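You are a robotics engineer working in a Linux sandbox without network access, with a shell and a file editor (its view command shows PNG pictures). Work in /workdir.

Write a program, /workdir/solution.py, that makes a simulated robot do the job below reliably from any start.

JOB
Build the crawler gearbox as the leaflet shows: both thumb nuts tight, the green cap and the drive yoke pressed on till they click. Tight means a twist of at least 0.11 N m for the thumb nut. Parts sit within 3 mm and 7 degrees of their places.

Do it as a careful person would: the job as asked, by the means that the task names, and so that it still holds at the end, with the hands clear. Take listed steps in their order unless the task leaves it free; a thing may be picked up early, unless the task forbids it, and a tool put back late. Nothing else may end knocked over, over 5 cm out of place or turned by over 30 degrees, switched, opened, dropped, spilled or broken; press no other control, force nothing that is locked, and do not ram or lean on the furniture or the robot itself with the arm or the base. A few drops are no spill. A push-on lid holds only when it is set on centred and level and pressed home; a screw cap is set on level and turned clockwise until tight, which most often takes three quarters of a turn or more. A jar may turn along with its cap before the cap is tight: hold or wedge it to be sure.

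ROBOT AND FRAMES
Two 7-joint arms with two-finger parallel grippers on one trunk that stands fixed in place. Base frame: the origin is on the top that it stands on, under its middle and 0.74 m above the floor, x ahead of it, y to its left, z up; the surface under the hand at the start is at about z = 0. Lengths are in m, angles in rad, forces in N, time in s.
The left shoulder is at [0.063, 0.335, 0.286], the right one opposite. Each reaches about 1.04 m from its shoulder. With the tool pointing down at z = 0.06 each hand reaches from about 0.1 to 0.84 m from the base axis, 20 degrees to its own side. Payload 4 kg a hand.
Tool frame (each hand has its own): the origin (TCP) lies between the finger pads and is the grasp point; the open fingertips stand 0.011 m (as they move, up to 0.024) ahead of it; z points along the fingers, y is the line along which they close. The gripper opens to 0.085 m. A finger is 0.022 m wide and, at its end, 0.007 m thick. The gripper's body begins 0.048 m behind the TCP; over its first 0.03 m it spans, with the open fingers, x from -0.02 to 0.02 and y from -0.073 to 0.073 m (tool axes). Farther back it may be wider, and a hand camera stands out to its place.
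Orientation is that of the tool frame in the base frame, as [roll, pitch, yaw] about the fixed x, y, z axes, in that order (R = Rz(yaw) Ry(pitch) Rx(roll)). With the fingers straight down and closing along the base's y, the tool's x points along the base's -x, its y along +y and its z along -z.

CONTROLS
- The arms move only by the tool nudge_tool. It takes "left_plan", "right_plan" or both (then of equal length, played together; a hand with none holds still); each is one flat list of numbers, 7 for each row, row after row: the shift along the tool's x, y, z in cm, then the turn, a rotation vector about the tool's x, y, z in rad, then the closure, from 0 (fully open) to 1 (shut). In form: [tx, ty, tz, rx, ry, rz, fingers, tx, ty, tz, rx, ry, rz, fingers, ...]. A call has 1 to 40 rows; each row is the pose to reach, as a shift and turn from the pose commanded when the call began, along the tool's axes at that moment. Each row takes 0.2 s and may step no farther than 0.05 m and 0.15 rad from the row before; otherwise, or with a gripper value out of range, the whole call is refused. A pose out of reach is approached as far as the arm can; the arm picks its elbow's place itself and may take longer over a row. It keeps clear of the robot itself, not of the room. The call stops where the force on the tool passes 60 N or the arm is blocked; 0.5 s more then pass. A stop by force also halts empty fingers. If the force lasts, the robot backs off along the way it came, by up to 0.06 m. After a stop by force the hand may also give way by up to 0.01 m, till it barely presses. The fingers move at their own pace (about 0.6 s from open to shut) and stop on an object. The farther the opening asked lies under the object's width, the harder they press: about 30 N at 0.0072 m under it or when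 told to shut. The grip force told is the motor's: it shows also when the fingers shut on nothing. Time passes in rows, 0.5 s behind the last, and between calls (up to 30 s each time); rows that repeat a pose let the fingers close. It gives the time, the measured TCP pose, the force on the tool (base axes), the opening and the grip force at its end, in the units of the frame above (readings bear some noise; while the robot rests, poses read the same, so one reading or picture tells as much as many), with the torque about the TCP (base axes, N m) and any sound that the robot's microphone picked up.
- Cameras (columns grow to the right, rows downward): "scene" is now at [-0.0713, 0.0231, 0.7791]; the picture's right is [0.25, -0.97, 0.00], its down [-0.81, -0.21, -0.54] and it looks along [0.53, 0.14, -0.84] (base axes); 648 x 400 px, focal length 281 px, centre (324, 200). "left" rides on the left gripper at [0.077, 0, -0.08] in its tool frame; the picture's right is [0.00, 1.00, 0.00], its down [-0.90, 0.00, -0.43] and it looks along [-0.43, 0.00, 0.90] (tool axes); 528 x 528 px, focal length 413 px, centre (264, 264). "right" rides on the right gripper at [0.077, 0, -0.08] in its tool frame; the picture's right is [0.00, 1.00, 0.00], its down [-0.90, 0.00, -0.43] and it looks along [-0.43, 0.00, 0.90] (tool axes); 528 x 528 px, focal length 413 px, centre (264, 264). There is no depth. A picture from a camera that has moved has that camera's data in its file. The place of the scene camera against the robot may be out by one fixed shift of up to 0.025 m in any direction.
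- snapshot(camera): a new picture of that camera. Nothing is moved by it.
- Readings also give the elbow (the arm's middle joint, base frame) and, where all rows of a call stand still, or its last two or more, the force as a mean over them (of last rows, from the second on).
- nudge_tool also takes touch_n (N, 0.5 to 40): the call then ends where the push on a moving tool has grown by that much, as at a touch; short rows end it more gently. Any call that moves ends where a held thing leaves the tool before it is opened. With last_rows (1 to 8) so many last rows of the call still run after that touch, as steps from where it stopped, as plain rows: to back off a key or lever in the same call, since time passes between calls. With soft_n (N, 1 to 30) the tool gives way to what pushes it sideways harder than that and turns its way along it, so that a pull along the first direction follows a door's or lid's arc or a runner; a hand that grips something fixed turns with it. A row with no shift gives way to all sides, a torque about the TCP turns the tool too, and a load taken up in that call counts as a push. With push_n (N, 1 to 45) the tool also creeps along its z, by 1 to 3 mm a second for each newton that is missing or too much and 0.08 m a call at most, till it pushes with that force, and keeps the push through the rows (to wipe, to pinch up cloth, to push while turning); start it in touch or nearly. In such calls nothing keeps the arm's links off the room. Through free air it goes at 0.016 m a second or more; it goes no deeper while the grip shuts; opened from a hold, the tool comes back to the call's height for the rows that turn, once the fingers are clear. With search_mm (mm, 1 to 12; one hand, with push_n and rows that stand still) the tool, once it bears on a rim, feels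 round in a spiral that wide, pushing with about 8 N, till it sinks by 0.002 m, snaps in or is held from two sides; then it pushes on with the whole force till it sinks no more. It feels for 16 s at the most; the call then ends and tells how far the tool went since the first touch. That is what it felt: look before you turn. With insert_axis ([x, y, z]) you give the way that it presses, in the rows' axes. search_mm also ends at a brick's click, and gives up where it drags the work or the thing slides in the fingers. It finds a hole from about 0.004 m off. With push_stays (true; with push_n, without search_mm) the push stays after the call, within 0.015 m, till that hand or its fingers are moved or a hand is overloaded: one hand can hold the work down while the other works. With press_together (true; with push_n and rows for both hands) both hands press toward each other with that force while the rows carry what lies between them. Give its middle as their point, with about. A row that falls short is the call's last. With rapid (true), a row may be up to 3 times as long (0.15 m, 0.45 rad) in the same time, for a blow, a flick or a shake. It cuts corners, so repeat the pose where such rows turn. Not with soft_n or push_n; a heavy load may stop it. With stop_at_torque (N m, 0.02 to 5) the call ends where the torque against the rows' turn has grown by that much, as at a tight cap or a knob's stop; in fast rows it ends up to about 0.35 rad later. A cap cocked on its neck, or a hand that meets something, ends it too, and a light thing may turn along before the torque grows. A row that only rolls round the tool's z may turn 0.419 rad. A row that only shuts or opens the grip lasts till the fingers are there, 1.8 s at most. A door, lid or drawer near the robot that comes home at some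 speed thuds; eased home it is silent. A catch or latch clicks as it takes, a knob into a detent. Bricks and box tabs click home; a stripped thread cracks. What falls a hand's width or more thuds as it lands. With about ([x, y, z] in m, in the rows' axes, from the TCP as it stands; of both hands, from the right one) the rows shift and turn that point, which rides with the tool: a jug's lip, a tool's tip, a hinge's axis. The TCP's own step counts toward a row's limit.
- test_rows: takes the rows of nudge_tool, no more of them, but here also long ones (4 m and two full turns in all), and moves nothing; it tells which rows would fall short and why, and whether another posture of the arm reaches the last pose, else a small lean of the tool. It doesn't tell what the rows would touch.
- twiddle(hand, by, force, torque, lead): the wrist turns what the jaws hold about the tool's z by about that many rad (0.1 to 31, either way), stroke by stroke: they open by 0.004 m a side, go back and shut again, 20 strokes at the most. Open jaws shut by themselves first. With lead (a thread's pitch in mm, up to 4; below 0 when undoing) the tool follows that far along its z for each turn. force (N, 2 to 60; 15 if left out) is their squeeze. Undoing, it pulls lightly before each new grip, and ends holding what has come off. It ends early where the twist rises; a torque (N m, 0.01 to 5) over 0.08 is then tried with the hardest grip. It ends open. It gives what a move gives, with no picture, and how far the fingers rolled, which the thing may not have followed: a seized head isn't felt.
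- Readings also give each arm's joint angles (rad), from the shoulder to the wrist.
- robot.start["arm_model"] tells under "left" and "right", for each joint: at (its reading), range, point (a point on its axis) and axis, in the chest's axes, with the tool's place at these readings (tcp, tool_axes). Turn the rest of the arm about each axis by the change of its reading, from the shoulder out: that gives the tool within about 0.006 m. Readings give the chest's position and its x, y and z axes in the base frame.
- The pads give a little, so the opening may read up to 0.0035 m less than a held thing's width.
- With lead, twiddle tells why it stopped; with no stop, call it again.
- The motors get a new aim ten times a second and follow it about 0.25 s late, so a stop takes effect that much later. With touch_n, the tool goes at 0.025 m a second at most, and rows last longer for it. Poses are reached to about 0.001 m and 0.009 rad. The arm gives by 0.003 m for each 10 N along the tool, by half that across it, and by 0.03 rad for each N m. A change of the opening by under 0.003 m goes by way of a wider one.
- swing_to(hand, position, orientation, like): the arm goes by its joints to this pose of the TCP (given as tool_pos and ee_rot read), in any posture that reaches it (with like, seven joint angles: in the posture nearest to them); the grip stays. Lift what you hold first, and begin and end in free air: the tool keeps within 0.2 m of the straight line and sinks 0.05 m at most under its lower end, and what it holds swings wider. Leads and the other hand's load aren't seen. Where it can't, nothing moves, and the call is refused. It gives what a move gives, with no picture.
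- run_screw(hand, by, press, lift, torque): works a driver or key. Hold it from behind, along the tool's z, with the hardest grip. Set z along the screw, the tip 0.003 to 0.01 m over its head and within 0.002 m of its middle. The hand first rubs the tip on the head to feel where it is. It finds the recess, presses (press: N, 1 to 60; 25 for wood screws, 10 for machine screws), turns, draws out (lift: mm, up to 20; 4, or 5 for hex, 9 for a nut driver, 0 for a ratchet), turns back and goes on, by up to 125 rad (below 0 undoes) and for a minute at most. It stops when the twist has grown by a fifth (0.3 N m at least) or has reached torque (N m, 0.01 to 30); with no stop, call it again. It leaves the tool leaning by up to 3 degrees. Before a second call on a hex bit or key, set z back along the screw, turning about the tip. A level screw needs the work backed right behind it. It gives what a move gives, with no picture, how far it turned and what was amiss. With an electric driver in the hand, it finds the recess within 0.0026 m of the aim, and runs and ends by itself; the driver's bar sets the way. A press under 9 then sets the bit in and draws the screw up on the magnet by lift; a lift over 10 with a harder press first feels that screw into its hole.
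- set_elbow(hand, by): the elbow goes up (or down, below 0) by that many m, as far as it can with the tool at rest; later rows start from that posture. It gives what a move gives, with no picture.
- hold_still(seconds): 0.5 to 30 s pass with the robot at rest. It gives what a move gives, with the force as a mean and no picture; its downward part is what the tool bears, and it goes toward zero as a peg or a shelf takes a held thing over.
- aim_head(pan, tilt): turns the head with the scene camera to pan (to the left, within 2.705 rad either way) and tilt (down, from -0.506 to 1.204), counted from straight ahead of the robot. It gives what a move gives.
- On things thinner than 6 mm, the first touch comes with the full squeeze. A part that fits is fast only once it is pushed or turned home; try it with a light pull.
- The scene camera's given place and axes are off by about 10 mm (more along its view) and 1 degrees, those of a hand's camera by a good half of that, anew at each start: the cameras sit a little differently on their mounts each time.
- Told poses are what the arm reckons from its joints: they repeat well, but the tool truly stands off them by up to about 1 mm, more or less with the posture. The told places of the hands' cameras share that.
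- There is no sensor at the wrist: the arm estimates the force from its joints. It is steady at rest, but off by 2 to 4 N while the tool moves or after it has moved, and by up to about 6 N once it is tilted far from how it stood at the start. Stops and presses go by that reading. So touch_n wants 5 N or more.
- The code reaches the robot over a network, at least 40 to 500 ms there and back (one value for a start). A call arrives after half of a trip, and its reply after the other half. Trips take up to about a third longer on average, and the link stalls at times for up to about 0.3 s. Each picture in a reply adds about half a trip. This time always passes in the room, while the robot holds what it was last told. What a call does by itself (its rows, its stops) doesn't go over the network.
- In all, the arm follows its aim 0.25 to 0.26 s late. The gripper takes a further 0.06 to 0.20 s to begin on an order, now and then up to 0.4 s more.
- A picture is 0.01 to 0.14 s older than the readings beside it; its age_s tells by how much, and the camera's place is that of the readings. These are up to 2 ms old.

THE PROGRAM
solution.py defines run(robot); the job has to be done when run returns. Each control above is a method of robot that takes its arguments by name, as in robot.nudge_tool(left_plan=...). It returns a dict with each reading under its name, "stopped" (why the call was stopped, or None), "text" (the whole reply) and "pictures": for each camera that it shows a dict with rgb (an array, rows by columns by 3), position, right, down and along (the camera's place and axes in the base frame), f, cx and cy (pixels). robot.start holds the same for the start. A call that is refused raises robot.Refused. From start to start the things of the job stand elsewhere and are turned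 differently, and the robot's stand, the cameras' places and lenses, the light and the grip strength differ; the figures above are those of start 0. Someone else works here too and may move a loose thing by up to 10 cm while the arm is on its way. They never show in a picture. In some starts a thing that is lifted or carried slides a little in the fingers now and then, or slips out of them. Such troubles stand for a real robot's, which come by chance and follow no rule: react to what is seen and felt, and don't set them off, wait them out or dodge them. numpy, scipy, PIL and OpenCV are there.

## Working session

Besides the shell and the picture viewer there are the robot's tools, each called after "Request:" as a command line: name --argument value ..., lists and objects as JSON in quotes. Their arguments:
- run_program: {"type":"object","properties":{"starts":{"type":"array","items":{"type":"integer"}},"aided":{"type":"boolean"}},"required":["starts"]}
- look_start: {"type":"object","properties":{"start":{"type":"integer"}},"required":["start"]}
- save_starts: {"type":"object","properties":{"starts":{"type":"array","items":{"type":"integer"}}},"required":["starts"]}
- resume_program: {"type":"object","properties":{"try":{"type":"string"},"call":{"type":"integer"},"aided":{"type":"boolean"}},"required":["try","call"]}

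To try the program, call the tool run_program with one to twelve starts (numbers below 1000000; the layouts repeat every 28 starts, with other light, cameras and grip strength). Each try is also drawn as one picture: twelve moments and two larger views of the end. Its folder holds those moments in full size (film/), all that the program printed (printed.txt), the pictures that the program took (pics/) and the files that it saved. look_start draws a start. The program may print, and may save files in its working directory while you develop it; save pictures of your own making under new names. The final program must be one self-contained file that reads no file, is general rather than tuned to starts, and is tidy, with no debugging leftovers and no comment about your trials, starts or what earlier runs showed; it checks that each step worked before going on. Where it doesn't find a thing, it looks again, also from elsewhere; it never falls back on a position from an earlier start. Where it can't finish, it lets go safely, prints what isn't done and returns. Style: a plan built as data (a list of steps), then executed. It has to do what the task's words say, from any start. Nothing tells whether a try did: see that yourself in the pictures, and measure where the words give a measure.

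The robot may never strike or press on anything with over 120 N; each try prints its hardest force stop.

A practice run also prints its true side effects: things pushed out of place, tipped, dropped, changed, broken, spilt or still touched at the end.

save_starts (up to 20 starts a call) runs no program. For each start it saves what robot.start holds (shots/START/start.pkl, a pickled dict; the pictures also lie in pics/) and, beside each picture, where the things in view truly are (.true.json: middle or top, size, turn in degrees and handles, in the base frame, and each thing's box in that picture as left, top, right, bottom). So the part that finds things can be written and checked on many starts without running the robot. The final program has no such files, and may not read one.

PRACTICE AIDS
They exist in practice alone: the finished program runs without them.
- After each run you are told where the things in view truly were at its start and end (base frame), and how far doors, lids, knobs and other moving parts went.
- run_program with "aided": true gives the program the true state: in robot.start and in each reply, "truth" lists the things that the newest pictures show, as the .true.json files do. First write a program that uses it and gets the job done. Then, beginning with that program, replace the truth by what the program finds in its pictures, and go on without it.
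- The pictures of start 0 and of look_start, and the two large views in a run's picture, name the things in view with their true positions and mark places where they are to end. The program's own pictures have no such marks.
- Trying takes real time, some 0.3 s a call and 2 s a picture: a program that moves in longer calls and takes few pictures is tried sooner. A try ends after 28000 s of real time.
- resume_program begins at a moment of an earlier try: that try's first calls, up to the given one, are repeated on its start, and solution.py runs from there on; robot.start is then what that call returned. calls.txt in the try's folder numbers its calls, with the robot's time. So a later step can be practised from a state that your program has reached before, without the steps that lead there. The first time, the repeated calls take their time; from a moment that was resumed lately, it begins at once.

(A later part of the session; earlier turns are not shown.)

```bash
cd /workdir; cat src/27_strays* src/30_table*; cat dev_tail.py; cat mock.py
```

```text
# ---------------------------------------------------------------------------
# Finding a part that has fallen and lies anyhow
# ---------------------------------------------------------------------------

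@dataclass
class Novelty:
    """What is new in a view, and where known things may hide more of it."""
    view: View
    region: np.ndarray
    hidden: np.ndarray
    corner: np.ndarray = field(default_factory=lambda: np.zeros(2, int))

    @classmethod
    def besides(cls, view, known, blue_too=False):
        """Whatever a view shows besides the bare table, these points and, if asked, all that is blue."""
        pixels = view.project(known)
        columns, rows = np.rint(pixels[view.shows(pixels, 0)]).astype(int).T
        free = np.ones(view.bare_table.shape, np.uint8)
        free[rows, columns] = 0
        hidden = cv2.distanceTransform(free, cv2.DIST_L2, 3) < 3.5 * MM * view.focal / view.eye[2]
        return cls(view, ~(view.bare_table | hidden | blue_too & BRIDGE.patch.matches(view)), hidden)

    @classmethod
    def since(cls, view, earlier, known):
        """Whatever has come into a view, besides these points, since an earlier view from nearly
        the same place: the pixels whose tones lie outside those that were around them."""
        pixels = np.indices(view.bare_table.shape)[::-1].transpose(1, 2, 0)
        pixels = earlier.project(view.on_level(pixels, 25 * MM))
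        changed = np.zeros_like(view.bare_table)
        for now, before, allowed in zip(view.tones, earlier.tones, (0.06, 0.07, 0.55)):
            low, high = (earlier.lookup(limit(before, np.ones((3, 3))), pixels) for limit in (cv2.erode, cv2.dilate))
            changed |= np.maximum(low - now, now - high) > allowed + 0.15 * np.abs(now)
        novelty = cls.besides(view, known)
        return replace(novelty, region=novelty.region & changed & earlier.shows(pixels))

    def pieces(self, kind):
        """The regions whose size and colour may be this kind of part's, each with its middle."""
        length, width, thickness = np.sort(np.ptp(kind.corners, axis=0))[::-1]
        coloured = kind.patch.matches(self.view)
        for region, hull in blobs(self.view, self.region, thinnest=3):
            middle = hull.mean(axis=0)
            pixel = (self.view.on_level(middle, 20 * MM) - self.view.eye) @ self.view.axes[:, 2] / self.view.focal
            fits = within(region.sum() * pixel ** 2, (0.3 * width * thickness, 3.5 * length * width))
            if fits and coloured[region].mean() > 0.12:
                yield region, middle

    def around(self, kind, place):
        """The piece of it that may belong to a part at about this place, or None."""
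        spot, scale = self.view.project(place), self.view.focal / np.linalg.norm(place - self.view.eye)
        regions = [region for region, middle in self.pieces(kind) if apart(middle, spot) < (kind.reach + 0.012) * scale]
        if not regions:
            return None
        region = ndimage.binary_fill_holes(ndimage.binary_closing(np.any(regions, axis=0), np.ones((5, 5))))
        if kind.mirrors:
            region = cv2.fillConvexPoly(np.uint8(region), cv2.convexHull(cv2.findNonZero(np.uint8(region))), 1) > 0
        middle, half = np.array(ndimage.center_of_mass(region)[::-1]), 2 * kind.reach * scale + 8
        low, high = np.maximum(middle - half, 0).astype(int), (middle + half).astype(int)
        window = np.s_[low[1]:high[1], low[0]:high[0]]
        return Novelty(self.view, region[window], (self.hidden | kind.patch.matches(self.view))[window], low)

    @property
    def middle(self):
        return self.corner + ndimage.center_of_mass(self.region)[::-1]

    def overlap(self, kind, frame):
        """The share that this region and the part's outline have in common."""
        drawn = self.view.silhouette(map(frame.at, kind.hulls), self.region.shape, self.corner)
        return np.count_nonzero(drawn & self.region) / np.count_nonzero(self.region | drawn & ~self.hidden)


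def places_of(kind, novelties):
    """Where the pieces that may be such a part lie: at the height at which other views agree."""
    for novelty in novelties:
        for _, middle in novelty.pieces(kind):
            ray = novelty.view.on_level(middle, spread(4 * MM, 84 * MM)[:, None])
            support = sum(other.view.lookup(other.region, other.view.project(ray)).astype(int)
                          for other in novelties if other is not novelty)
            yield np.median(ray[support == support.max()], axis=0) if support.any() else ray[2]


def meeting_point(novelties):
    """The point nearest to the lines of sight through the regions' middles."""
    normal, right = np.zeros((3, 3)), np.zeros(3)
    for novelty in novelties:
        ray = novelty.view.on_level(novelty.middle, 0.0) - novelty.view.eye
        across = np.eye(3) - np.outer(ray, ray) / (ray @ ray)
        normal, right = normal + across, right + across @ novelty.view.eye
    return np.linalg.lstsq(normal, right, rcond=None)[0]


def find_by_edges(kind, novelties, views):
    """The part, more or less upright, whose edges show where the views have something new, or None."""
    novelty = max(novelties, key=lambda novelty: novelty.region.sum())
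    ray = novelty.view.on_level(novelty.middle, kind.height / 2 + spread(0, 76 * MM, 2 * MM)[:, None])
    feet = (ray[:, None] + block(ZERO, 6 * MM, 6 * MM, 0)).reshape(-1, 3) - kind.height / 2 * UP
    frame = Frame(feet[0], np.eye(3))
    frame = frame.moved(feet[votes(views, kind.edges, frame, feet - feet[0]).argmax()] - feet[0])
    upright, share = fit(views, kind.edges, frame, shifts(AHEAD, LEFT, UP))
    frame, motions = upright, shifts(AHEAD, LEFT, UP) + turns(kind.width / 2, AHEAD, LEFT)
    for _ in range(3):
        frame, tilted_share = fit(views, kind.edges, frame, motions, 0)
    astray = tilted_share > share + 0.12
    if not astray:
        frame = upright.moved(-upright.origin[2] * UP * (abs(upright.origin[2]) < 2.5 * MM))
    if max(share, tilted_share) > 0.6 and frame.origin[2] > -1 * MM and novelty.overlap(kind, frame) > 0.5:
        return Part(kind, frame, astray=astray, examined=True)
    return None


def climb(score, values, steps):
    """Change one value at a time, by ever smaller steps, while the score grows."""
    best, steps = score(values), np.diag(steps)[np.nonzero(steps)]
    for scale in (1, 0.5, 0.25, 0.12):
        start = None
        while best != start:
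            start = best
            for step in np.concatenate([steps, -steps]) * scale:
                if (value := score(values + step)) > best:
                    best, values = value, values + step
    return best, values


def right_end_up(views, kind, frame, grounded):
    """A part's frame fitted to its edges, turned end for end if they show it so."""
    edges, other = kind.edges + kind.signs, Frame(frame.at(kind.height * UP), frame.axes * (-1, 1, -1))
    motions = shifts(AHEAD, LEFT) + turns(kind.reach, UP) + ([] if grounded else shifts(UP))
    ways = [fit(views, edges, way, motions, 4 * MM)[0] for way in (frame, other)]
    return max(ways, key=lambda way: votes(views, edges, way))


def find_by_outline(kind, novelties, views, props):
    """The part whose outline explains what is new in several views, or None. Poses in which a part
    rests on the table, on an end or on its side, are preferred; any other needs a prop nearby."""
    def frame_of(values, grounded):
        axes = turned(*values[3:])
        frame = Frame(values[:3] - kind.height / 2 * axes[:, 2], axes)
        return frame.moved(-grounded * frame.at(kind.corners)[:, 2].min() * UP)

    def overlap(values, grounded):
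        frame = frame_of(values, grounded)
        return np.mean([novelty.overlap(kind, frame) for novelty in novelties])

    middle, options = meeting_point(novelties), []
    guesses = [(tilt, True, True) for tilt in (0, QUARTER, np.pi)]
    if np.linalg.norm(props - middle, axis=1).min() < kind.reach + 5 * MM:
        guesses += [(tilt, True, False) for tilt in (0, QUARTER, np.pi)]
        guesses += [(tilt, False, False) for tilt in (0.4, 1.0, np.pi - 1.0, np.pi - 0.4)]
    for tilt, resting, grounded in guesses:
        if tilt > QUARTER and kind.reversible or tilt > 0.4 and kind is BRIDGE:
            continue
        score = partial(overlap, grounded=grounded)
        start = max((np.append(middle, [yaw, tilt]) for yaw in np.arange(24) * np.pi / 12), key=score)
        steps = np.array([2 * MM, 2 * MM, 2 * MM * (not grounded), 0.2, 0.2 * (not resting)])
        for half_turn in (0, np.pi):
            share, values = climb(score, start + (0, 0, 0, half_turn, 0), steps)
            options.append((share + 0.02 * resting + 0.03 * grounded, grounded, values))
    share, grounded, values = max(options, key=lambda option: option[0])
    if share < (0.52 if kind.mirrors else 0.6):
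        return None
    frame = frame_of(values, grounded)
    frame = right_end_up(views, kind, frame, grounded) if kind.signs and views else frame
    stands = grounded and frame.axes[2, 2] > 0.999 and kind is not BRIDGE
    return Part(kind, frame, astray=not stands, examined=True)


def find_stray(kind, novelties, views, props):
    """A fallen part. Edges tell best where it is, but not which end is up where both look alike."""
    by_edges = novelties and len(views) > 1 and not (kind.signs or kind.rest) and find_by_edges(kind, novelties, views)
    return by_edges or (find_by_outline(kind, novelties, views, props) if len(novelties) > 1 else None)


# ---------------------------------------------------------------------------
# What stands on the table
# ---------------------------------------------------------------------------

CELL = 5 * MM
SHOULDERS = {"left": np.array([0.063, 0.335, 0.286]), "right": np.array([0.063, -0.335, 0.286])}


def robot_body():
    """The head's post with its foot and its overhanging plate, and the arms' pedestals,
    with some of the distance that the robot keeps from itself."""
    return np.concatenate([cylinder(ZERO, 0.052, 0.012), cylinder(ZERO, 0.04, 0.5),
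                           block(np.array([0.04, 0, 0.08]), 0.08, 0.05, 0.03)]
                          + [cylinder(place * (1, 1, 0), 0.057, 0.35) for place in SHOULDERS.values()])


def blue_plate(base):
    pieces = [block(ZERO, 0.19, 0.06, 16 * MM)] + [cylinder(x * AHEAD, 14 * MM, 20 * MM) for x in POCKETS]
    return base.at(np.concatenate(pieces))


def fixtures(base, rack, stand):
    """The rim and the studs of the gearbox's base, the shafts' rack and the bridge's stand."""
    foot = block(ZERO, 0.216, 0.083, 8 * MM)
    pieces = [(base, foot[(np.abs(foot[:, :2]) > (0.097, 0.032)).any(axis=1)]),
              (rack, block(ZERO, 0.14, 0.044, 6 * MM)), (stand, block(ZERO, 0.12, 0.012, 5 * MM))]
    pieces += [(base, cylinder(x * AHEAD, 3 * MM, 62 * MM)) for x in STUDS]
    pieces += [(rack, cylinder(x * AHEAD, 8 * MM, 18 * MM)) for x in SOCKETS]
    pieces += [(stand, block(x * AHEAD, 0.012, 0.042, BRIDGE.rest)) for x in (-0.062, 0.062)]
    return np.concatenate([frame.at(points) for frame, points in pieces])


class Table:
    """The loose parts, the parts built in so far, and all else that the hands must keep clear of."""

    def __init__(self):
        self.cells = table_grid(CELL)
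        self.loose, self.built = [], []
        self.fixed, self.plate, self.clutter = robot_body(), np.zeros((0, 3)), np.zeros((0, 3))
        self.rests, self.edges = [], None

    def listed(self, kind):
        return [part for part in self.loose if part.kind is kind]

    def rest_of(self, kind):
        """Where the bridge was found on its stand, or a shaft in its socket."""
        return first_of(part.frame for part in self.rests if part.kind is kind)

    def amid_clutter(self, part):
        return np.count_nonzero(np.linalg.norm(self.clutter - part.middle, axis=1) < 0.05) > 150

    def covers(self, place):
        return within(place[:2], (self.cells[0, 0, :2], self.cells[-1, -1, :2])).all()

    def lacks(self, kind):
        known = sum(part.kind is kind for part in self.loose + self.built)
        return known < sum(step.kind is kind for step in PLAN)

    def map_out(self, views, base, rack):
        """Whatever hides the table and is no part of the job counts as an obstacle: a sheet of
        paper behind the base as a leaflet that leans back, anything else that is wide as a wall."""
        bare, paper = (seen_as(look, views, self.cells) for look in (attrgetter("bare_table"), PAPER.matches))
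        self.edges = self.cells[0, bare.sum(axis=0) > 40, 1][[0, -1]]
        self.rests = [replace(part) for part in self.loose if part.kind.rest]
        stand = self.rest_of(BRIDGE).moved(-BRIDGE.rest * UP)
        self.fixed, self.plate = np.concatenate([robot_body(), fixtures(base, rack, stand)]), blue_plate(base)
        known = cKDTree(self.points()[:, :2]).query(self.cells[..., :2], distance_upper_bound=0.012)[0] < 0.012
        other = ndimage.binary_opening(~bare & ~known, np.ones((2, 2)))
        leaflet = other & ndimage.binary_closing(paper, np.ones((7, 7))) & (self.cells[..., 0] > base.origin[0])
        leaflet = ndimage.binary_opening(leaflet, np.ones((9, 15)))
        behind = np.cumsum(np.cumsum(leaflet, axis=0) > 0, axis=0) * CELL
        slope = ndimage.maximum_filter(2.75 * behind, size=(3, 7))
        sheet = within(slope, (CELL, 0.32))
        wide = ndimage.binary_opening(ndimage.maximum_filter(other, 3), np.ones((27, 27))) & (slope == 0)
        wall = wide & ~ndimage.binary_erosion(wide)
        high = [self.cells[sheet] + (slope[sheet, None] - drop) * UP for drop in (0.0, 0.007)]
        high += [self.cells[wall] + z * UP for z in spread(0.04, 0.36, 0.01)]
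        self.fixed = np.concatenate([self.fixed] + high)
        self.clutter = np.concatenate([self.cells[other] + z * UP for z in (0.0, 0.01, 0.02, 0.03)])

    def note(self, view):
        """Bring the list of loose parts up to date with a view."""
        for part in list(self.loose):
            spot = part.middle + 0.4 * part.kind.width * CIRCLE
            if view.lookup(view.bare_table, view.project(spot)).all() and not part.kind.rest:
                self.loose.remove(part)
        bridge_is_in = any(part.kind is BRIDGE for part in self.built)
        for new in find_loose(view) + ([] if bridge_is_in else find_bridge(view)):
            same = [part for part in self.loose if apart(part.middle, new.middle) < 14 * MM
                    or part.kind is new.kind is BRIDGE]
            if any(apart(new.middle, shoulder) < 0.06 for shoulder in SHOULDERS.values()):
                continue
            if not same:
                self.loose.append(new)
                away = np.linalg.norm((self.clutter - new.middle)[:, :2], axis=1) > new.kind.reach + 8 * MM
                self.clutter = self.clutter[away]
            elif not same[0].examined and (new.clarity > 0.8 * same[0].clarity or new.kind is same[0].kind):
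                same[0].kind, same[0].frame = new.kind, new.frame
                same[0].clarity = max(same[0].clarity, new.clarity)

    def points(self, without=None):
        parts = [part.outline for part in self.loose + self.built if part is not without]
        return np.concatenate([self.fixed, self.plate, self.clutter] + parts)

    def points_not_blue(self):
        parts = [part.outline for part in self.loose + self.built if part.kind is not BRIDGE]
        return np.concatenate([self.fixed, self.clutter] + parts)

    def obstacles(self, without=None):
        return cKDTree(self.points(without))


# ---- dev tail ----
import os as _os, traceback as _tb, time as _time
np.set_printoptions(precision=1, suppress=True, linewidth=200)
_S={'n':0,'calls':0,'tag':'init','job':None,'drop':None}
def log(*a):
    with open('log.txt','a') as f: _print(*a,file=f)
_print=print
def print(*a): log('!!',*a)
class _Robot:
    def __init__(s,r): s._r=r;s.start=r.start;s.Refused=r.Refused
    def __getattr__(s,name):
        f=getattr(s._r,name)
        def g(**k):
            _S['calls']+=1;r=f(**k)
            if r.get('clock',0)>4400: raise RuntimeError('dev time limit')
            if 'clock' in r and name!='snapshot':
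                _S['last']=r;gr=_S['job'].grasp
                if gr and gr.holds and r[gr.hand.side+'_opening']<gr.hand.opening-0.002: log('  LOST #%d'%_S['calls'],name,'from',gr.frame.origin*1000,'to',np.array(r[gr.hand.side+'_tool_pos'])*1000,r[gr.hand.side+'_opening'])
            if name=='set_elbow': h=[h for h in _S['job'].bench.hands if h.side==k['hand']][0];log(' ELBOW',h.side,'%.0f'%(h.elbow_drift*1000),h.pose.position*1000,'h%.2f l%.2f'%(h.pose.head,h.pose.lean),h.elbow*1000,np.array(r[h.side+'_elbow'])*1000)
            if 'left_elbow' in r and r['left_elbow'][1]>0.376 and _S['calls']>8: log(' ELBOW left %d'%(r['left_elbow'][1]*1000),'#%d'%_S['calls'],name,np.array(r['left_tool_pos'])*1000,r['left_joint angles'])
            side=k.get('hand') or ('left' if 'left_plan' in k else 'right')
            opt={a:b for a,b in k.items() if a not in('left_plan','right_plan','hand','position','orientation','like','camera')}
            extra=[l for l in r['text'].split('\n') if not any(l.startswith(p) for p in('left_','right_','left joints','right joints','clock','chest','head pan','stops so far'))]
            if name!='snapshot' and (extra or 'push_n' in opt):
                log('  #%d'%_S['calls'],name,opt,'t%.0f'%r['clock'],np.array(r[side+'_tool_pos'])*1000,'F',r[side+'_wrist_force'],'M',r[side+'_moment'],'w%.1f'%(r[side+'_opening']*1000),' | '.join(extra).replace('the force on the tool changed by as much as was asked; the commanded pose now lies on the row\'s line, as far along as the tool got','TOUCH').replace('; the commanded pose is now the measured one','').replace('the right tool ','').replace('the left tool ','').replace(' (right hand)','').replace(' (left hand)','')[:420])
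            return r
        return g
_look=Hand.look
def look(s):
    v=_look(s);_S['n']+=1;j=_S['job'];g=j.grasp if j else None
    _pk.dump(dict(pic=_pic(v),mount=s.mount,side=s.side,tool=(s.tool.origin,s.tool.axes),base=s.base and (s.base.origin,s.base.axes),opening=s.opening,held=g and (g.part.kind.name,g.hold.origin,g.hold.axes)),open('v%03d_%s.pkl'%(_S['n'],_S['tag']),'wb'))
    return v
Hand.look=look
_play=Hand.play
def play(s,poses,**o):
    g=_S['job'].grasp
    if _S['drop'] is not None and g and s.closure==1 and not o and g.seen is not None and poses[0] is not s.aim:
        k=_S['drop'];_S['drop']-=len(poses)
        if _S['drop']<0 and k<37:
            _S['drop']=None;ps=poses[:k+2];rows=s.rows(ps);key=list(rows)[0];a=np.array(rows[key]).reshape(-1,7);a[k:,6]=max(0,1-(s.opening+.012)/FULL_OPENING)
            a=np.concatenate([a,a[-1:],a[-1:]])[:40];r=s.read(s.robot.nudge_tool(**{key:a.ravel().tolist()}));s.aim=s.pose if r['stopped'] else ps[-1]
            log('  DROP',g.part.kind.name,g.frame.origin*1000);_play(s,[s.aim]*4);return 'test'
    return _play(s,poses,**o)
Hand.play=play
def _wrapm(cls,name,after,before=None):
    f=getattr(cls,name)
    def g(s,*a,**k):
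        if before: before(s,*a)
        r=f(s,*a,**k);after(s,r,*a);return r
    setattr(cls,name,g)
_tilt=lambda F:np.arccos(np.clip(F.axes[2,2],-1,1))
_wrapm(Bench,'calibrate',lambda s,r,*a:log('cal',s.hand.side,s.hand.mount*1000,s.hand.base.origin*1000,round(s.hand.base.yaw,4)))
_wrapm(Bench,'survey',lambda s,r:log('survey',len(s.table.loose),{k:n for k in _KINDS if (n:=[np.round(p.frame.origin[:2]*1000).astype(int).tolist() for p in s.table.loose if p.kind.name==k]) is not None and len(n)!=sum(st.kind.name==k for st in PLAN)}))
_wrapm(Bench,'seek',lambda s,r,*a:None,lambda s,k,p:log(' seek',k.name,p*1000,'v%d'%_S['n']))
_wrapm(Bench,'examine',lambda s,r,k,p,c:log(' examined v%d'%_S['n'],p*1000,r and '%s tilt %.2f yaw %.2f astray %d'%(r.middle*1000,_tilt(r.frame),wrap(r.frame.yaw),r.astray)))
_ex=Bench.examine
def _examine(s,k,p,c):
    n=_S['n'];r=_ex(s,k,p,c);_dump(dict(kind=k,place=p,changes=c,earlier=s.earlier,el=s.earlier_loose.astype(np.float32),first=n+1,last=_S['n'],points=s.table.points().astype(np.float32),part=r,same=s.hand is s.inspector),'ex%03d.pkl'%_S['n']);return r
Bench.examine=_examine
_wrapm(Job,'choose_approach',lambda s,r,p:log(' approach',p.kind.name,p.frame.origin*1000,r.hand.side,'head %.2f lean %.2f'%(wrap(r.head),r.lean),'turn %.2f slack %.0f'%(r.turn,(r.opening-r.width)*1000)+' END'*int(r.endwise)+(' aside%.0f'%(r.aside*1000) if r.aside else ''),'call',_S['calls']))
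_wrapm(Job,'locate',lambda s,r,p,a:log(' located v%d'%_S['n'],p.frame.origin*1000,'yaw %.3f'%p.frame.yaw,'shares %.2f %.2f'%tuple(s.shares)))
_wrapm(Job,'set_down',lambda s,r:log(' set_down',s.tried[-1][1].position*1000,'head %.2f lean %.2f'%(wrap(s.tried[-1][1].head),s.tried[-1][1].lean)))
_wrapm(Grasp,'watch',lambda s,r:log(' watch v%d'%_S['n'],'slide %.2f'%((s.hold.origin[2]-_S['hz'])*1000),'w%.1f'%(s.hand.opening*1000)),lambda s:_S.update(hz=s.hold.origin[2]))
_wrapm(Job,'accept',lambda s,r,*a:log(' check v%d dz %.1f share %.2f'%(_S['n'],find_seated.last[0]*1000,find_seated.last[1]),r,'col %.2f'%find_seated.last[2]))
def _felt(s,r,*a,**k):
    g=_S['job'].grasp
    if g: log('   foot',s.base.local(g.frame.origin)*1000,'left %.1f'%(r*1000))
_wrapm(Hand,'feel',_felt)
_wrapm(Job,'sweep',lambda s,r,p:log(' !! swept to',p.middle*1000,s.tried[-1][0].side if s.tried else '','call',_S['calls']))
_fp=find_prongs
def find_prongs(views,frame):
    F=_fp(views,frame)
    if _S.get('skew'): F=Frame(F.origin,turned(F.yaw+_S.pop('skew')))
    log(' prongs %.2f'%F.yaw);return F
def zoo(job,rng):
    kinds=[YOKE,CAP,NUT,LONG_SHAFT,OUTPUT_SHAFT];rng.shuffle(kinds);rest=[BEARING,SPACER,SMALL_GEAR,NUT,IDLER_GEAR,SPUR_GEAR,SHORT_SHAFT,LARGE_GEAR,BEARING];rng.shuffle(rest)
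    for i,kind in enumerate(kinds+rest):
        if _S['last']['clock']>3000: break
        _dump((job,i,_S['calls'],_S['n']),'state%02d.pkl'%i);_S['tag']='%02d'%i;log('STEP',i,kind.name,'call',_S['calls'])
        def get():
            job.take(job.choose_part(kind))
            if not job.grasp.approach.direct: job.set_down();return False
            job.lift();return True
        def drop():
            if not job.grasp and not get(): return False
            g=job.grasp;h=g.hand;ob=job.table.obstacles();close=rng.random()<.5
            for _ in range(400):
                p=np.array([rng.uniform(.12,.42),rng.uniform(-.25,.25),0]);d=ob.query(p+.01*UP)[0]
                pose=Pose(ZERO,h.aim.head+rng.uniform(-1,1),rng.uniform(.55,.75));pose=pose.moved(p+(.03+kind.reach)*UP-pose.frame.carrying(g.hold).at(kind.height/2*UP));up=pose.moved(.07*UP)
                if (.005<d<.025 if close else d>.04) and h.at_ease(pose) and h.at_ease(up) and room([pose,up],.08,ob)>.01 and ob.query(pose.frame.carrying(g.hold).at(kind.skin))[0].min()>.008 and h.route(h.aim,up,h.opening,ob): break
            job.bench.go(up);h.glide(pose);log('  DROP',kind.name,g.frame.origin*1000);h.grip(kind.width+.015);job.recover();return True
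        if not job.persist(kind.name,drop): log('FAILED get',kind.name);continue
        if job.persist(kind.name,get): log('GOT',kind.name,'v%d'%_S['n']);job.persist('put',lambda:job.recover() or True)
        else: log('FAILED',kind.name);job.persist('put',lambda:job.recover() or True);job.lost_at=None
    log('END zoo call',_S['calls'])
def run(robot):
    robot=_Robot(robot);job=_S['job']=Job(robot);first=0
    try:
        if RESUME:
            job,first,_S['calls'],_S['n']=_undump(RESUME,robot);_S['job']=job
        elif not job.persist('survey',job.prepare): return
        rng=np.random.default_rng(int(abs(job.bench.hands[0].mount[0])*1e7)+SEED)
        if rng.random()<globals().get('ZOO',0): zoo(job,rng);job.persist('withdraw',job.withdraw);return
        if globals().get('SKEW'): _S['skew']=rng.uniform(.3,1.5)*rng.choice([-1,1])
        for i,step in list(enumerate(PLAN))[first:LAST]:
            _dump((job,i,_S['calls'],_S['n']),'state%02d.pkl'%i);_S['tag']='%02d'%i;log('STEP',i,step.name,'call',_S['calls'])
            _S['drop']=int(rng.integers(2,30)) if rng.random()<DROP(i,step) else None
            if not job.persist(step.name,partial(job.attempt,step)): log('FAILED',step.name);break
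        else: _dump((job,LAST,_S['calls'],_S['n']),'state%02d.pkl'%LAST);log('END call',_S['calls'])
        _S['drop']=None;job.persist('withdraw',job.withdraw)
    except Exception:
        log(_tb.format_exc()[-700:]);_print(_tb.format_exc()[-100:])
        for h in job.bench.hands: log(h.side,h.pose.position*1000,round(h.pose.head,2),round(h.pose.lean,2),_S['last'][h.side+'_joint angles'])
# offline smoke test of the built dev solution.py with an ideal kinematic robot
import os,sys,glob,pickle,numpy as np
os.chdir('/workdir');src=open('solution.py').read();os.makedirs('/tmp/mock',exist_ok=True);os.chdir('/tmp/mock');open('log.txt','w')
exec(compile(src,'solution.py','exec'))
class Fake:
    class Refused(Exception): pass
    def __init__(s): s.start=pickle.load(open('/workdir/shots/0/start.pkl','rb'));s.r=dict(s.start);s.width=0;s.pics=[];s.r['text']='';s.r['stopped']=None;s.job=None
    def put(s,side,F):
        s.r[side+'_tool_pos']=list(F.origin);s.r[side+'_ee_rot']=list(Rotation.from_matrix(F.axes).as_euler('xyz'));h=[h for h in s.job.bench.hands if h.side==side][0]
        s.r[side+'_joint angles']=h.joints(Pose(F.origin,np.arctan2(F.axes[0,1],-F.axes[1,1]),np.arctan2(-F.axes[2,0],-F.axes[2,2]))) or [0]*7;s.r[side+'_elbow']=h.shoulder+(0,0,.4);s.r['clock']+=1
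    def nudge_tool(s,left_plan=None,right_plan=None,**o):
        side='left' if left_plan else 'right';a=np.array(left_plan or right_plan).reshape(-1,7);assert len(a)<=40,len(a)
        assert np.linalg.norm(np.diff(a[:,:3],axis=0,prepend=0),axis=1).max()<5.01
        F=Frame(np.array(s.r[side+'_tool_pos']),Rotation.from_euler('xyz',s.r[side+'_ee_rot']).as_matrix()).carrying(Frame(a[-1,:3]/100,Rotation.from_rotvec(a[-1,3:6]).as_matrix()))
        s.put(side,F);s.r[side+'_opening']=max(s.width,.0851*(1-a[-1,6]));return dict(s.r)
    def swing_to(s,hand,position,orientation,like): s.put(hand,Frame(np.array(position),Rotation.from_euler('xyz',orientation).as_matrix()));return dict(s.r)
    def set_elbow(s,**k): return dict(s.r)
    def snapshot(s,camera): return dict(s.r,pictures={camera:s.pics.pop(0) if s.pics else s.start['pictures'][camera]},text='')
def load(run,step):
    f=Fake();R=_Robot(f);job=_undump(f'/workdir/runs/{run}/state{step:02d}.pkl',R)[0];_S['job']=f.job=job;_S['last']=f.r
    if not hasattr(job.table,'plate'): job.table.plate=np.zeros((0,3))
    for h in job.bench.hands: h.elbow_limit=.035;f.put(h.side,h.aim.frame)
    return f,job
pic=lambda run,n:pickle.load(open(glob.glob(f'/workdir/runs/{run}/v{n:03d}_*')[0],'rb'))['pic']
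if __name__=='__main__':
    f,job=load('026_start38',4);part=_undump('/workdir/runs/026_start38/ex070.pkl')['part'];job.table.loose.append(part)
    try: job.take(part)
    except Trouble as e: log('trouble',e)
    job.recover()
    f,job=load('026_start34',0);part=_undump('/workdir/runs/026_start34/ex043.pkl')['part'];job.table.loose.append(part);f.width=.007;job.take(part);job.set_down()
    f,job=load('026_start37',18);ns=sorted(int(x.split('/v')[-1][:3]) for x in glob.glob('/workdir/runs/026_start37/v*_18.pkl'));f.pics=[pic('026_start37',n) for n in ns[-2:]]
    job.table.loose=[p for p in job.table.loose if p.kind is not YOKE]
    cal=pickle.load(open(glob.glob(f'/workdir/runs/026_start37/v{ns[-1]:03d}_*')[0],'rb'))['side'];job.bench.hand=[h for h in job.bench.hands if h.side==cal][0]
    log(job.accept(PLAN[18]));job.locate=lambda p,a:a;f.width=.017;Grasp.watch=lambda s:None;job.take(job.choose_part(YOKE));h=job.grasp.hand;log(h.aim);job.bring(PLAN[18]);log(h.aim,job.grasp.frame.yaw,h.base.yaw);job.insert(PLAN[18])
    f,job=load('026_start37',0);Job.locate=lambda s,p,a:a;t=Job.take
    def take(s,p): f.width=p.kind.width;t(s,p)
    Job.take=take;g=Hand.grip
    def grip(s,o): g(s,o)
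    f.r['clock']=2900;zoo(job,np.random.default_rng(0))
    _print(''.join(l for l in open('log.txt') if not l.startswith('  #'))[:3000])
```

```bash
cd /workdir; cp -r src old/src_ctx7; grep -n -B12 -m1 "found no way" runs/028_start59/log.txt | cut -c1-260; echo ------; grep -n -B12 -m1 "found no way" runs/028_start69/log.txt | cut -c1-260; echo -----; grep -n -B10 -m1 "found no way" runs/028_start65/log.txt | cut -c1-260; cat sm.py; cat sub.py
```

```text
32- located v54 [379.8 136.4   6. ] yaw 0.000 shares 0.59 0.84
33- watch v55 slide 0.00 w8.0
34-  DROP long shaft [ 213.9 -125.2   38.5]
35- seek long shaft [ 232.2 -112.7   63. ] v55
36- examined v60 [ 272.5 -120.2   12. ] [ 282.1 -121.     4. ] tilt 1.57 yaw -2.30 astray 1
37- approach long shaft [304.1 -96.4   4. ] right head 0.84 lean 0.00 turn 0.00 slack 12 call 553
38-  #569 nudge_tool {'touch_n': 6.0} t1017 [142.7 185.9  25.8] F [-1.6, -1.2, 0.9] M [0.21, -0.2, 0.08] w8.0 stopped in row 12: TOUCH
39-   foot [-160.8 -135.5    3.9] left 3.7
40- set_down [142.6 185.8  26.1] head -2.82 lean 0.00
41- seek long shaft [122.8 179.3   3.8] v60
42- examined v65 [122.8 179.3  12. ] [122.8 179.8   4. ] tilt 1.57 yaw -2.83 astray 1
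43- approach long shaft [154.1 190.1   4. ] right head -2.83 lean 0.45 turn -1.57 slack 12 call 610
44:!! long shaft: it found no way there; nothing moved
------
16-  #323 nudge_tool {'touch_n': 6.0} t450 [   6.2 -184.2   26.1] F [1.9, -1.4, 0.6] M [0.28, 0.18, 0.03] w8.0 stopped in row 12: TOUCH
17-   foot [ 129.7 -172.7    4. ] left 3.9
18- set_down [   6.1 -184.    26.2] head 0.28 lean 0.00
19- seek long shaft [  22.6 -179.6    4. ] v34
20- examined v39 [  24.9 -174.7   12. ] [  17.5 -179.3    4. ] tilt 1.57 yaw -2.87 astray 1
21- approach long shaft [  49.3 -170.5    4. ] right head -2.87 lean 0.65 turn -1.57 slack 12 call 381
22-  #394 nudge_tool {'touch_n': 6.0} t562 [ -16.9 -188.5   27.8] F [-0.8, -1.0, 1.0] M [0.05, -0.11, 0.32] w8.0 stopped in row 11: TOUCH
23-   foot [ 126.8 -177.     4.1] left 4.3
24- set_down [ -16.9 -188.8   27.5] head -2.87 lean 0.65
25- seek long shaft [  17.8 -178.8    4.1] v39
26- examined v44 [  24.2 -172.3   12. ] [  17.2 -176.7    4. ] tilt 1.57 yaw 0.25 astray 1
27- approach long shaft [  49.2 -168.5    4. ] left head 3.13 lean 0.45 turn -1.57 slack 12 call 445
28:!! long shaft: it found no way there; nothing moved
-----
238- ELBOW right -131 [191.6 156.4 127.8] h-1.70 l0.45 [  -1.1 -102.   634. ] [  82.2 -138.2  660.2]
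239-  #1890 set_elbow {'by': 0.2} t3069 [191.6 156.4 127.9] F [1.9, 1.0, -0.6] M [-0.03, 0.41, 0.19] w36.4 right hand out of reach, approached as far as the arm can: row 1
240-!! thumb nut: out of the right hand's reach
241- approach thumb nut [192.2 162.6  17. ] right head 2.49 lean -1.00 turn 1.57 slack 12 call 1892
242- ELBOW right 216 [204.1 155.  124.4] h2.41 l-0.91 [ 429. -272.  479.] [ 310.  -160.1  579.1]
243-  #1898 set_elbow {'by': 0.2} t3092 [203.6 154.9 124. ] F [2.2, 0.8, -0.9] M [0.01, 0.4, 0.05] w36.4 right hand out of reach, approached as far as the arm can: row 1
244- ELBOW right 181 [191.9 173.1 149.6] h-0.12 l0.57 [ 386.1 -151.2  483.1] [ 340.  -136.2  533. ]
245-  #1908 set_elbow {'by': 0.2} t3113 [191.2 173.2 150.6] F [0.9, 0.1, -0.7] M [-0.12, 0.22, -0.19] w23.1 right hand out of reach, approached as far as the arm can: row 1
246- ELBOW right 207 [ 19.1 193.3 149.9] h-0.13 l0.57 [335.1 -91.1 496.9] [279.8 -91.9 554. ]
247-  #1910 set_elbow {'by': 0.2} t3117 [ 19.1 193.5 150.1] F [1.6, 1.4, -1.0] M [-0.25, 0.4, 0.01] w23.1 right hand out of reach, approached as far as the arm can: row 1
248:!! thumb nut: it found no way there; nothing moved
import sys,re
# compact summary: troubles, drops, seeks, odd checks
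for r in sys.argv[1:]:
    out=[];step='-';said=None
    for l in open(f'runs/{r}/log.txt').read().split('\n'):
        t=None;l=re.sub(r' +',' ',l).replace('[ ','[').replace(' ]',']');w=l.split()
        z=lambda s:re.sub(r'\.\d*','',s)
        if l.startswith('STEP'): step=w[1]
        elif l.startswith('survey') and '{}' not in l: t=l[:120]
        elif l.startswith(' approach') and ('lean 0.00' not in l or 'turn 0.00' not in l or 'slack 6' in l or 'aside' in l): t='A'+l[l.index(']')+1:].replace(' head ',' h').replace(' lean ',' l').replace(' turn ',' t').replace(' slack ',' s').replace(' call ',' #').replace('left','L').replace('right','R')
        elif l.startswith(' located') and min(map(float,w[-2:]))<.45: t='loc %s %s/%s'%(w[1],w[-2],w[-1])
        elif l.startswith(' watch') and abs(float(w[3]))>.6: t='slide %s %s'%(w[1],w[3])
        elif l.startswith(' ELBOW') and 125<abs(int(w[2])) and 'E' in __import__('os').environ: t='E'+w[1][0]+w[2]
        elif 'leant' in l: t='LEANT'+w[0]
        elif 'search_mm' in l: t='S'
        elif 'heard' in l and 'snap' not in l: t='<'+l.split('heard')[1][2:8]+'>'
        elif l.startswith(' LOST'): t='LOST'+z(l[l.index('from')+4:l.index(' to ')])
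        elif l.startswith(' DROP'): t=z(l[1:])
        elif l.startswith(' seek'): t='seek'
        elif l.startswith(' examined'): t='ex '+w[1]+(z(l[l.index('['):l.index(']')+1])+'-' if 'None' in l else ' '+z(l[l.rindex('['):l.rindex(']')+1])+l[l.rindex(']')+1:].replace(' tilt ',' t').replace(' yaw ',' y').replace(' astray ',' a'))
        elif l.startswith(' set_down'): t='put'+z(l[9:l.index(']')+1])+l[l.index(']')+1:].replace(' head ',' h').replace(' lean ',' l')
        elif l.startswith(' check') and (abs(float(w[3]))>1.5 or float(w[5])<.45 or float(w[8])<.3): t='chk %s %s/%s/%s'%(w[1],w[3],w[5],w[8])
        elif l.startswith(' !! swept'): t='SWEPT'+z(l[12:])
        elif l.startswith('GOT'): t=l
        elif l.startswith('!!'): t='!'+l.split(': ',1)[-1].replace('the ','').replace('there is ','').replace('fingers ','')[:40]
        elif l.startswith('END') or l.startswith('FAILED') or 'Error' in l: t=l[:90]
        if t and out and (t+';'==out[-1] or t.startswith(('El3','put')) and 0): t=None
        if t:
            if said!=step: out.append('\n  %s:'%step);said=step
            out.append(t+';')
    print('==',r,' '.join(out)[:int(__import__('os').environ.get('W',2500))])
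def sub(p,*pairs):
    p='/workdir/src/'+p;s=open(p).read()
    for a,b in zip(pairs[::2],pairs[1::2]):
        assert a in s,(p,a);s=s.replace(a,b)
    open(p,'w').write(s)
```

```bash
cd /workdir; sed -n 43,50p runs/028_start59/log.txt | cut -c1-200; sed -n 610,632p runs/028_start59/calls.txt | cut -c1-330; echo; sed -n 445,470p runs/028_start69/calls.txt | cut -c1-330
```

```text
 approach long shaft [154.1 190.1   4. ] right head -2.83 lean 0.45 turn -1.57 slack 12 call 610
!! long shaft: it found no way there; nothing moved
!! long shaft: it found no way there; nothing moved
!! long shaft: it found no way there; nothing moved
!! long shaft: it found no way there; nothing moved
!! long shaft: it found no way there; nothing moved
!! long shaft: it found no way there; nothing moved
!! long shaft: it found no way there; nothing moved
610 1100.1 s snapshot
611 1102.9 s nudge_tool
612 1105.0 s nudge_tool
613 1106.6 s swing_to
614 1108.4 s nudge_tool
615 1111.1 s nudge_tool
616 1113.0 s nudge_tool
617 1114.6 s nudge_tool
618 1116.5 s nudge_tool
619 1119.7 s nudge_tool
620 1122.8 s nudge_tool
621 1124.8 s nudge_tool
622 1126.8 s nudge_tool
623 1128.7 s nudge_tool
624 1130.6 s nudge_tool
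625 1132.5 s nudge_tool
626 1134.4 s nudge_tool
627 1136.3 s nudge_tool
628 1138.2 s nudge_tool
629 1140.2 s nudge_tool
630 1142.1 s nudge_tool
631 1144.0 s nudge_tool
632 1145.9 s nudge_tool

445 634.3 s snapshot
446 636.8 s nudge_tool
447 638.0 s nudge_tool
448 639.1 s nudge_tool
449 640.2 s nudge_tool
450 642.3 s swing_to
451 643.4 s nudge_tool
452 644.6 s nudge_tool
453 645.7 s nudge_tool
454 647.1 s swing_to
455 648.2 s nudge_tool
456 649.4 s nudge_tool
457 650.5 s nudge_tool
458 651.7 s nudge_tool
459 654.6 s swing_to
460 656.0 s nudge_tool
461 656.8 s nudge_tool
462 660.5 s swing_to
463 663.2 s nudge_tool
464 666.0 s nudge_tool
465 668.7 s nudge_tool
466 671.1 s nudge_tool
467 672.3 s nudge_tool
468 673.7 s nudge_tool
469 676.5 s nudge_tool
470 679.4 s nudge_tool
```

```bash
cd /workdir; for s in 57 58 65 66; do echo "== $s"; awk '/^STEP/{p=($0~/nut/)} p' runs/028_start$s/log.txt | grep -v '^  #\|foot\|ELBOW\|^ seek\|watch' | sed 's/  */ /g' | cut -c1-130 | head -34; done
```

```text
== 57
STEP 2 thumb nut call 705
 approach thumb nut [185.3 69.3 0. ] left head -1.57 lean 0.00 turn 0.00 slack 12 call 705
 located v74 [185.9 66.3 0. ] yaw 0.000 shares 1.00 1.00
 DROP thumb nut [248.6 -67.5 37.2]
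 examined v80 [250.5 -71.9 12. ] [246.8 -61.3 8.5] tilt 0.00 yaw 0.00 astray 0
 approach thumb nut [246.8 -61.3 0. ] right head 1.57 lean 0.00 turn 0.00 slack 12 call 774
 located v82 [246.9 -61. 0. ] yaw 0.000 shares 1.00 0.94
GOT thumb nut v83
 set_down [245. -60. 30.6] head 1.57 lean 0.00
STEP 6 thumb nut call 1703
 approach thumb nut [245. -60.1 0. ] right head 1.57 lean 0.00 turn 0.00 slack 12 call 1703
 located v190 [245.4 -59.9 0. ] yaw 0.000 shares 1.00 0.97
 DROP thumb nut [ 363.7 -174.8 36.9]
 examined v196 [ 365. -170.7 12. ] None
 examined v203 [ 383.4 -145.5 12. ] [ 384.5 -144.6 8.5] tilt 3.14 yaw -0.20 astray 1
 approach thumb nut [ 384.5 -144.6 17. ] right head 1.63 lean 0.45 turn -1.57 slack 12 call 1847
 set_down [ 384.1 -138. 27.7] head 1.63 lean 0.45
 examined v208 [ 384.4 -143.5 12. ] [ 385.6 -143.6 8.5] tilt 3.14 yaw 0.05 astray 1
 approach thumb nut [ 385.6 -143.6 17. ] right head 1.10 lean 0.45 turn -1.57 slack 12 call 1899
 set_down [ 388.5 -137.7 27.7] head 1.10 lean 0.45
 examined v213 [ 385.8 -143.5 12. ] [ 385.9 -143.5 8.5] tilt 3.14 yaw 0.00 astray 1
 approach thumb nut [ 385.9 -143.5 17. ] right head 2.09 lean 0.45 turn -1.57 slack 12 call 1951
 set_down [ 382.7 -137.8 27.7] head 2.09 lean 0.45
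 examined v218 [ 386.1 -142.9 12. ] [ 387.7 -142.7 8.5] tilt 3.14 yaw 0.50 astray 1
 approach thumb nut [ 387.7 -142.7 17. ] right head 2.59 lean 0.45 turn -1.57 slack 12 call 2003
 set_down [ 382.1 -139.3 27.7] head 2.59 lean 0.45
 examined v223 [ 387. -142.8 12. ] [ 387.7 -141.8 8.5] tilt 3.14 yaw 0.20 astray 1
 approach thumb nut [ 387.7 -141.8 17. ] right head 0.46 lean 0.45 turn -1.57 slack 12 call 2055
 set_down [ 393.5 -138.9 27.7] head 0.46 lean 0.45
 examined v228 [ 387.7 -141.6 12. ] [ 387.6 -141.7 8.5] tilt 3.14 yaw 0.02 astray 1
 approach thumb nut [ 387.6 -141.7 17. ] right head -1.28 lean 0.45 turn -1.57 slack 12 call 2108
 set_down [ 389.4 -148. 27.7] head -1.28 lean 0.45
 examined v233 [ 388.2 -142.1 12. ] [ 388.5 -141.6 8.5] tilt 3.14 yaw 0.27 astray 1
 approach thumb nut [ 388.5 -141.6 17. ] right head -1.82 lean 0.45 turn -1.57 slack 12 call 2166
== 58
STEP 4 thumb nut call 1239
 approach thumb nut [300. 102. 0.] left head -1.57 lean 0.00 turn 0.00 slack 12 call 1239
 located v115 [300.7 100.9 0. ] yaw 0.000 shares 1.00 1.00
 DROP thumb nut [175.7 236.1 37.1]
 examined v121 [178.1 232. 12. ] [177.4 248.9 8.5] tilt 3.14 yaw -0.05 astray 1
 approach thumb nut [177.4 248.9 17. ] right head -0.05 lean 0.45 turn -1.57 slack 12 call 1310
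!! thumb nut: the fingers did not close on the thumb nut
 examined v126 [177.4 248.9 12. ] [178. 251. 11.8] tilt 1.57 yaw -0.47 astray 1
 approach thumb nut [170.4 254.9 11.8] right head -0.47 lean 0.45 turn -1.57 slack 12 call 1356
!! thumb nut: the fingers did not close on the thumb nut
 examined v131 [178. 251. 12.] [178.3 251.4 11.8] tilt 1.57 yaw 1.05 astray 1
 approach thumb nut [174.1 244. 11.8] left head 0.79 lean 0.65 turn -1.57 slack 12 call 1402
 set_down [185.8 260.1 27.4] head 0.79 lean 0.65
 examined v136 [177.4 252.3 12. ] [175.7 251.7 11.8] tilt 1.57 yaw 1.05 astray 1
 approach thumb nut [171.5 244.3 11.8] right head 0.52 lean 0.45 turn -1.57 slack 12 call 1490
 set_down [244.6 269. 21.6] head 1.57 lean -1.12
 examined v141 [244.5 285. 12. ] [242.9 285.9 8.5] tilt 3.14 yaw 0.10 astray 1
 approach thumb nut [242.9 285.9 17. ] right head -0.69 lean 0.45 turn -1.57 slack 12 call 1542
 set_down [368.1 300.5 18.3] head 0.89 lean -1.12
 examined v146 [380.5 315.7 12. ] [379.9 305.1 8.5] tilt 3.14 yaw 0.40 astray 1
 approach thumb nut [379.9 305.1 17. ] right head -2.74 lean 0.45 turn -1.57 slack 12 call 1596
 set_down [373.9 302.5 27.7] head -2.74 lean 0.45
 examined v151 [379.9 305.9 12. ] [379.8 304.9 8.5] tilt 3.14 yaw -0.10 astray 1
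 approach thumb nut [379.8 304.9 17. ] right head -1.41 lean 0.45 turn -1.57 slack 12 call 1643
 set_down [395.9 303.5 18.1] head 0.69 lean -1.12
 examined v156 [410.8 316. 12. ] [407.9 315.4 8.5] tilt 3.14 yaw -0.22 astray 1
 approach thumb nut [407.9 315.4 17. ] right head -2.58 lean 0.45 turn -1.57 slack 12 call 1702
 set_down [113.9 210.7 18.4] head -3.10 lean -1.12
 examined v161 [ 94.4 209.7 12. ] [101.1 210.8 8.5] tilt 3.14 yaw 0.00 astray 1
 approach thumb nut [101.1 210.8 17. ] right head 0.26 lean 0.45 turn -1.57 slack 12 call 1753
!! thumb nut: the right hand did not get there: out of reach
!! thumb nut: the right hand did not get there: out of reach
!! thumb nut: the right hand did not get there: out of reach
!! thumb nut: the right hand did not get there: out of reach
== 65
STEP 3 thumb nut call 592
 approach thumb nut [ 64.1 202.6 0. ] right head -2.88 lean 0.25 turn 0.00 slack 12 call 592
 located v68 [ 62.5 201.5 0. ] yaw 0.000 shares 1.00 1.00
 set_down [184.7 119.9 27.1] head -2.88 lean 0.25
 approach thumb nut [184.4 120.2 0. ] right head 1.57 lean 0.00 turn 0.00 slack 12 call 615
 located v70 [184.7 120.4 0. ] yaw 0.000 shares 0.93 1.00
 DROP thumb nut [274.5 121. 36.7]
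 examined v76 [276.3 125.1 12. ] None
 examined v83 [235.5 125.9 16. ] [231.9 125. 8.5] tilt 0.00 yaw 0.40 astray 0
 approach thumb nut [231.9 125. 0. ] right head 1.45 lean 0.00 turn 0.00 slack 12 call 745
 located v85 [231. 124.5 0. ] yaw 0.400 shares 0.23 0.33
GOT thumb nut v86
 set_down [230. 120. 30.8] head 1.45 lean 0.00
STEP 9 thumb nut call 1466
 approach thumb nut [230.4 121.5 0. ] right head 1.57 lean 0.00 turn 0.00 slack 12 call 1466
!! thumb nut: the thumb nut is not seen clearly
 examined v161 [229.3 121.8 12. ] [229.9 122.3 8.5] tilt 0.00 yaw -0.40 astray 0
 approach thumb nut [229.9 122.3 0. ] right head 2.22 lean 0.00 turn 0.00 slack 12 call 1511
 located v163 [229.1 121.9 0. ] yaw -0.400 shares 0.27 0.34
 DROP thumb nut [233.5 151.5 38.1]
 examined v169 [228.4 152.1 12. ] None
 examined v176 [197.4 158.8 14. ] [193.1 162. 8.5] tilt 3.14 yaw 0.20 astray 1
 approach thumb nut [193.1 162. 17. ] right head -0.85 lean 0.45 turn -1.57 slack 12 call 1641
 set_down [197.4 157.1 27.7] head -0.85 lean 0.45
 examined v181 [192.8 162.6 12. ] [192.6 162.1 8.5] tilt 3.14 yaw -0.30 astray 1
 approach thumb nut [192.6 162.1 17. ] left head -1.87 lean 0.45 turn -1.57 slack 12 call 1691
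 set_down [190.6 155.8 27.7] head -1.87 lean 0.45
 examined v186 [192.9 161.9 12. ] [192.3 162.2 8.5] tilt 3.14 yaw 0.50 astray 1
 approach thumb nut [192.3 162.2 17. ] left head -0.81 lean 0.45 turn -1.57 slack 12 call 1763
 set_down [196.8 157.5 27.7] head -0.81 lean 0.45
 examined v191 [192.8 162.2 12. ] [192.8 162.1 8.5] tilt 3.14 yaw 0.25 astray 1
 approach thumb nut [192.8 162.1 17. ] right head -2.11 lean 0.45 turn -1.57 slack 12 call 1835
 set_down [189.4 156.5 27.7] head -2.11 lean 0.45
 examined v196 [192.9 162.4 12. ] [192.2 162.6 8.5] tilt 3.14 yaw 0.40 astray 1
== 66
STEP 4 thumb nut call 976
 approach thumb nut [303. 145.4 0. ] right head 1.57 lean 0.00 turn 0.00 slack 12 call 976
 located v98 [303.6 142.5 0. ] yaw 0.000 shares 0.87 0.96
 DROP thumb nut [232.7 109. 37.9]
 examined v104 [232.7 114.8 12. ] None
 examined v111 [212.2 157.8 12. ] [209.7 161.8 8.5] tilt 3.14 yaw 0.15 astray 1
 approach thumb nut [209.7 161.8 17. ] right head 0.41 lean 0.45 turn -1.57 slack 12 call 1106
 set_down [308.8 194.9 18.6] head 0.93 lean -1.12
 examined v116 [320. 210.8 12. ] [316.9 204.5 11.8] tilt 1.57 yaw 1.25 astray 1
 approach thumb nut [314.2 196.4 11.8] left head 1.25 lean 0.45 turn -1.57 slack 12 call 1158
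 set_down [320.1 214.1 27.8] head 1.25 lean 0.45
 examined v121 [316.9 203.7 12. ] [315.9 207.7 11.8] tilt 1.57 yaw -1.12 astray 1
 approach thumb nut [312.2 215.4 11.8] right head -0.86 lean 0.45 turn -1.57 slack 12 call 1249
!! thumb nut: the fingers did not close on the thumb nut
 examined v126 [315.9 207.7 12. ] [303.6 220.3 11.8] tilt 1.57 yaw 0.72 astray 1
 approach thumb nut [297.3 214.6 11.8] left head 0.72 lean 0.45 turn -1.57 slack 12 call 1295
 set_down [311.2 227. 27.8] head 0.72 lean 0.45
 examined v131 [303.7 220.6 12. ] [301.3 223.1 11.8] tilt 1.57 yaw 0.71 astray 1
 approach thumb nut [294.9 217.5 11.8] left head 0.19 lean 0.45 turn -1.57 slack 12 call 1385
 set_down [311.6 226.8 27.8] head 0.19 lean 0.45
 examined v136 [301.3 225.1 12. ] [300.6 224.5 11.8] tilt 1.57 yaw 0.79 astray 1
 approach thumb nut [294.6 218.5 11.8] right head 0.26 lean 0.45 turn -1.57 slack 12 call 1465
 LOST #1477 nudge_tool from [299.9 225.3 125.9] to [285.7 224.5 150.3] 0.0
!! thumb nut: the right hand did not get there: stopped in row 1 (right hand): the held thing left the tool; the commanded pose is
 examined v141 [289.9 240. 12. ] None
 examined v148 [177.6 264. 18. ] [169.9 264.5 11.8] tilt 1.57 yaw -0.47 astray 1
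 approach thumb nut [162.3 268.4 11.8] right head -1.00 lean 0.65 turn -1.57 slack 12 call 1591
 set_down [245.4 210.4 21.8] head -3.09 lean -0.92
 examined v153 [229.9 209.8 12. ] [230.3 210.1 8.5] tilt 3.14 yaw 0.00 astray 1
 approach thumb nut [230.3 210.1 17. ] right head 0.00 lean 0.45 turn -1.57 slack 12 call 1653
 set_down [340.7 193.8 18.1] head 1.05 lean -1.12
 examined v158 [350. 210.7 12. ] [352.5 210. 11.8] tilt 1.57 yaw 1.00 astray 1
 approach thumb nut [347.9 202.9 11.8] left head 1.00 lean 0.45 turn -1.57 slack 12 call 1707
 set_down [358. 218.5 27.8] head 1.00 lean 0.45
```

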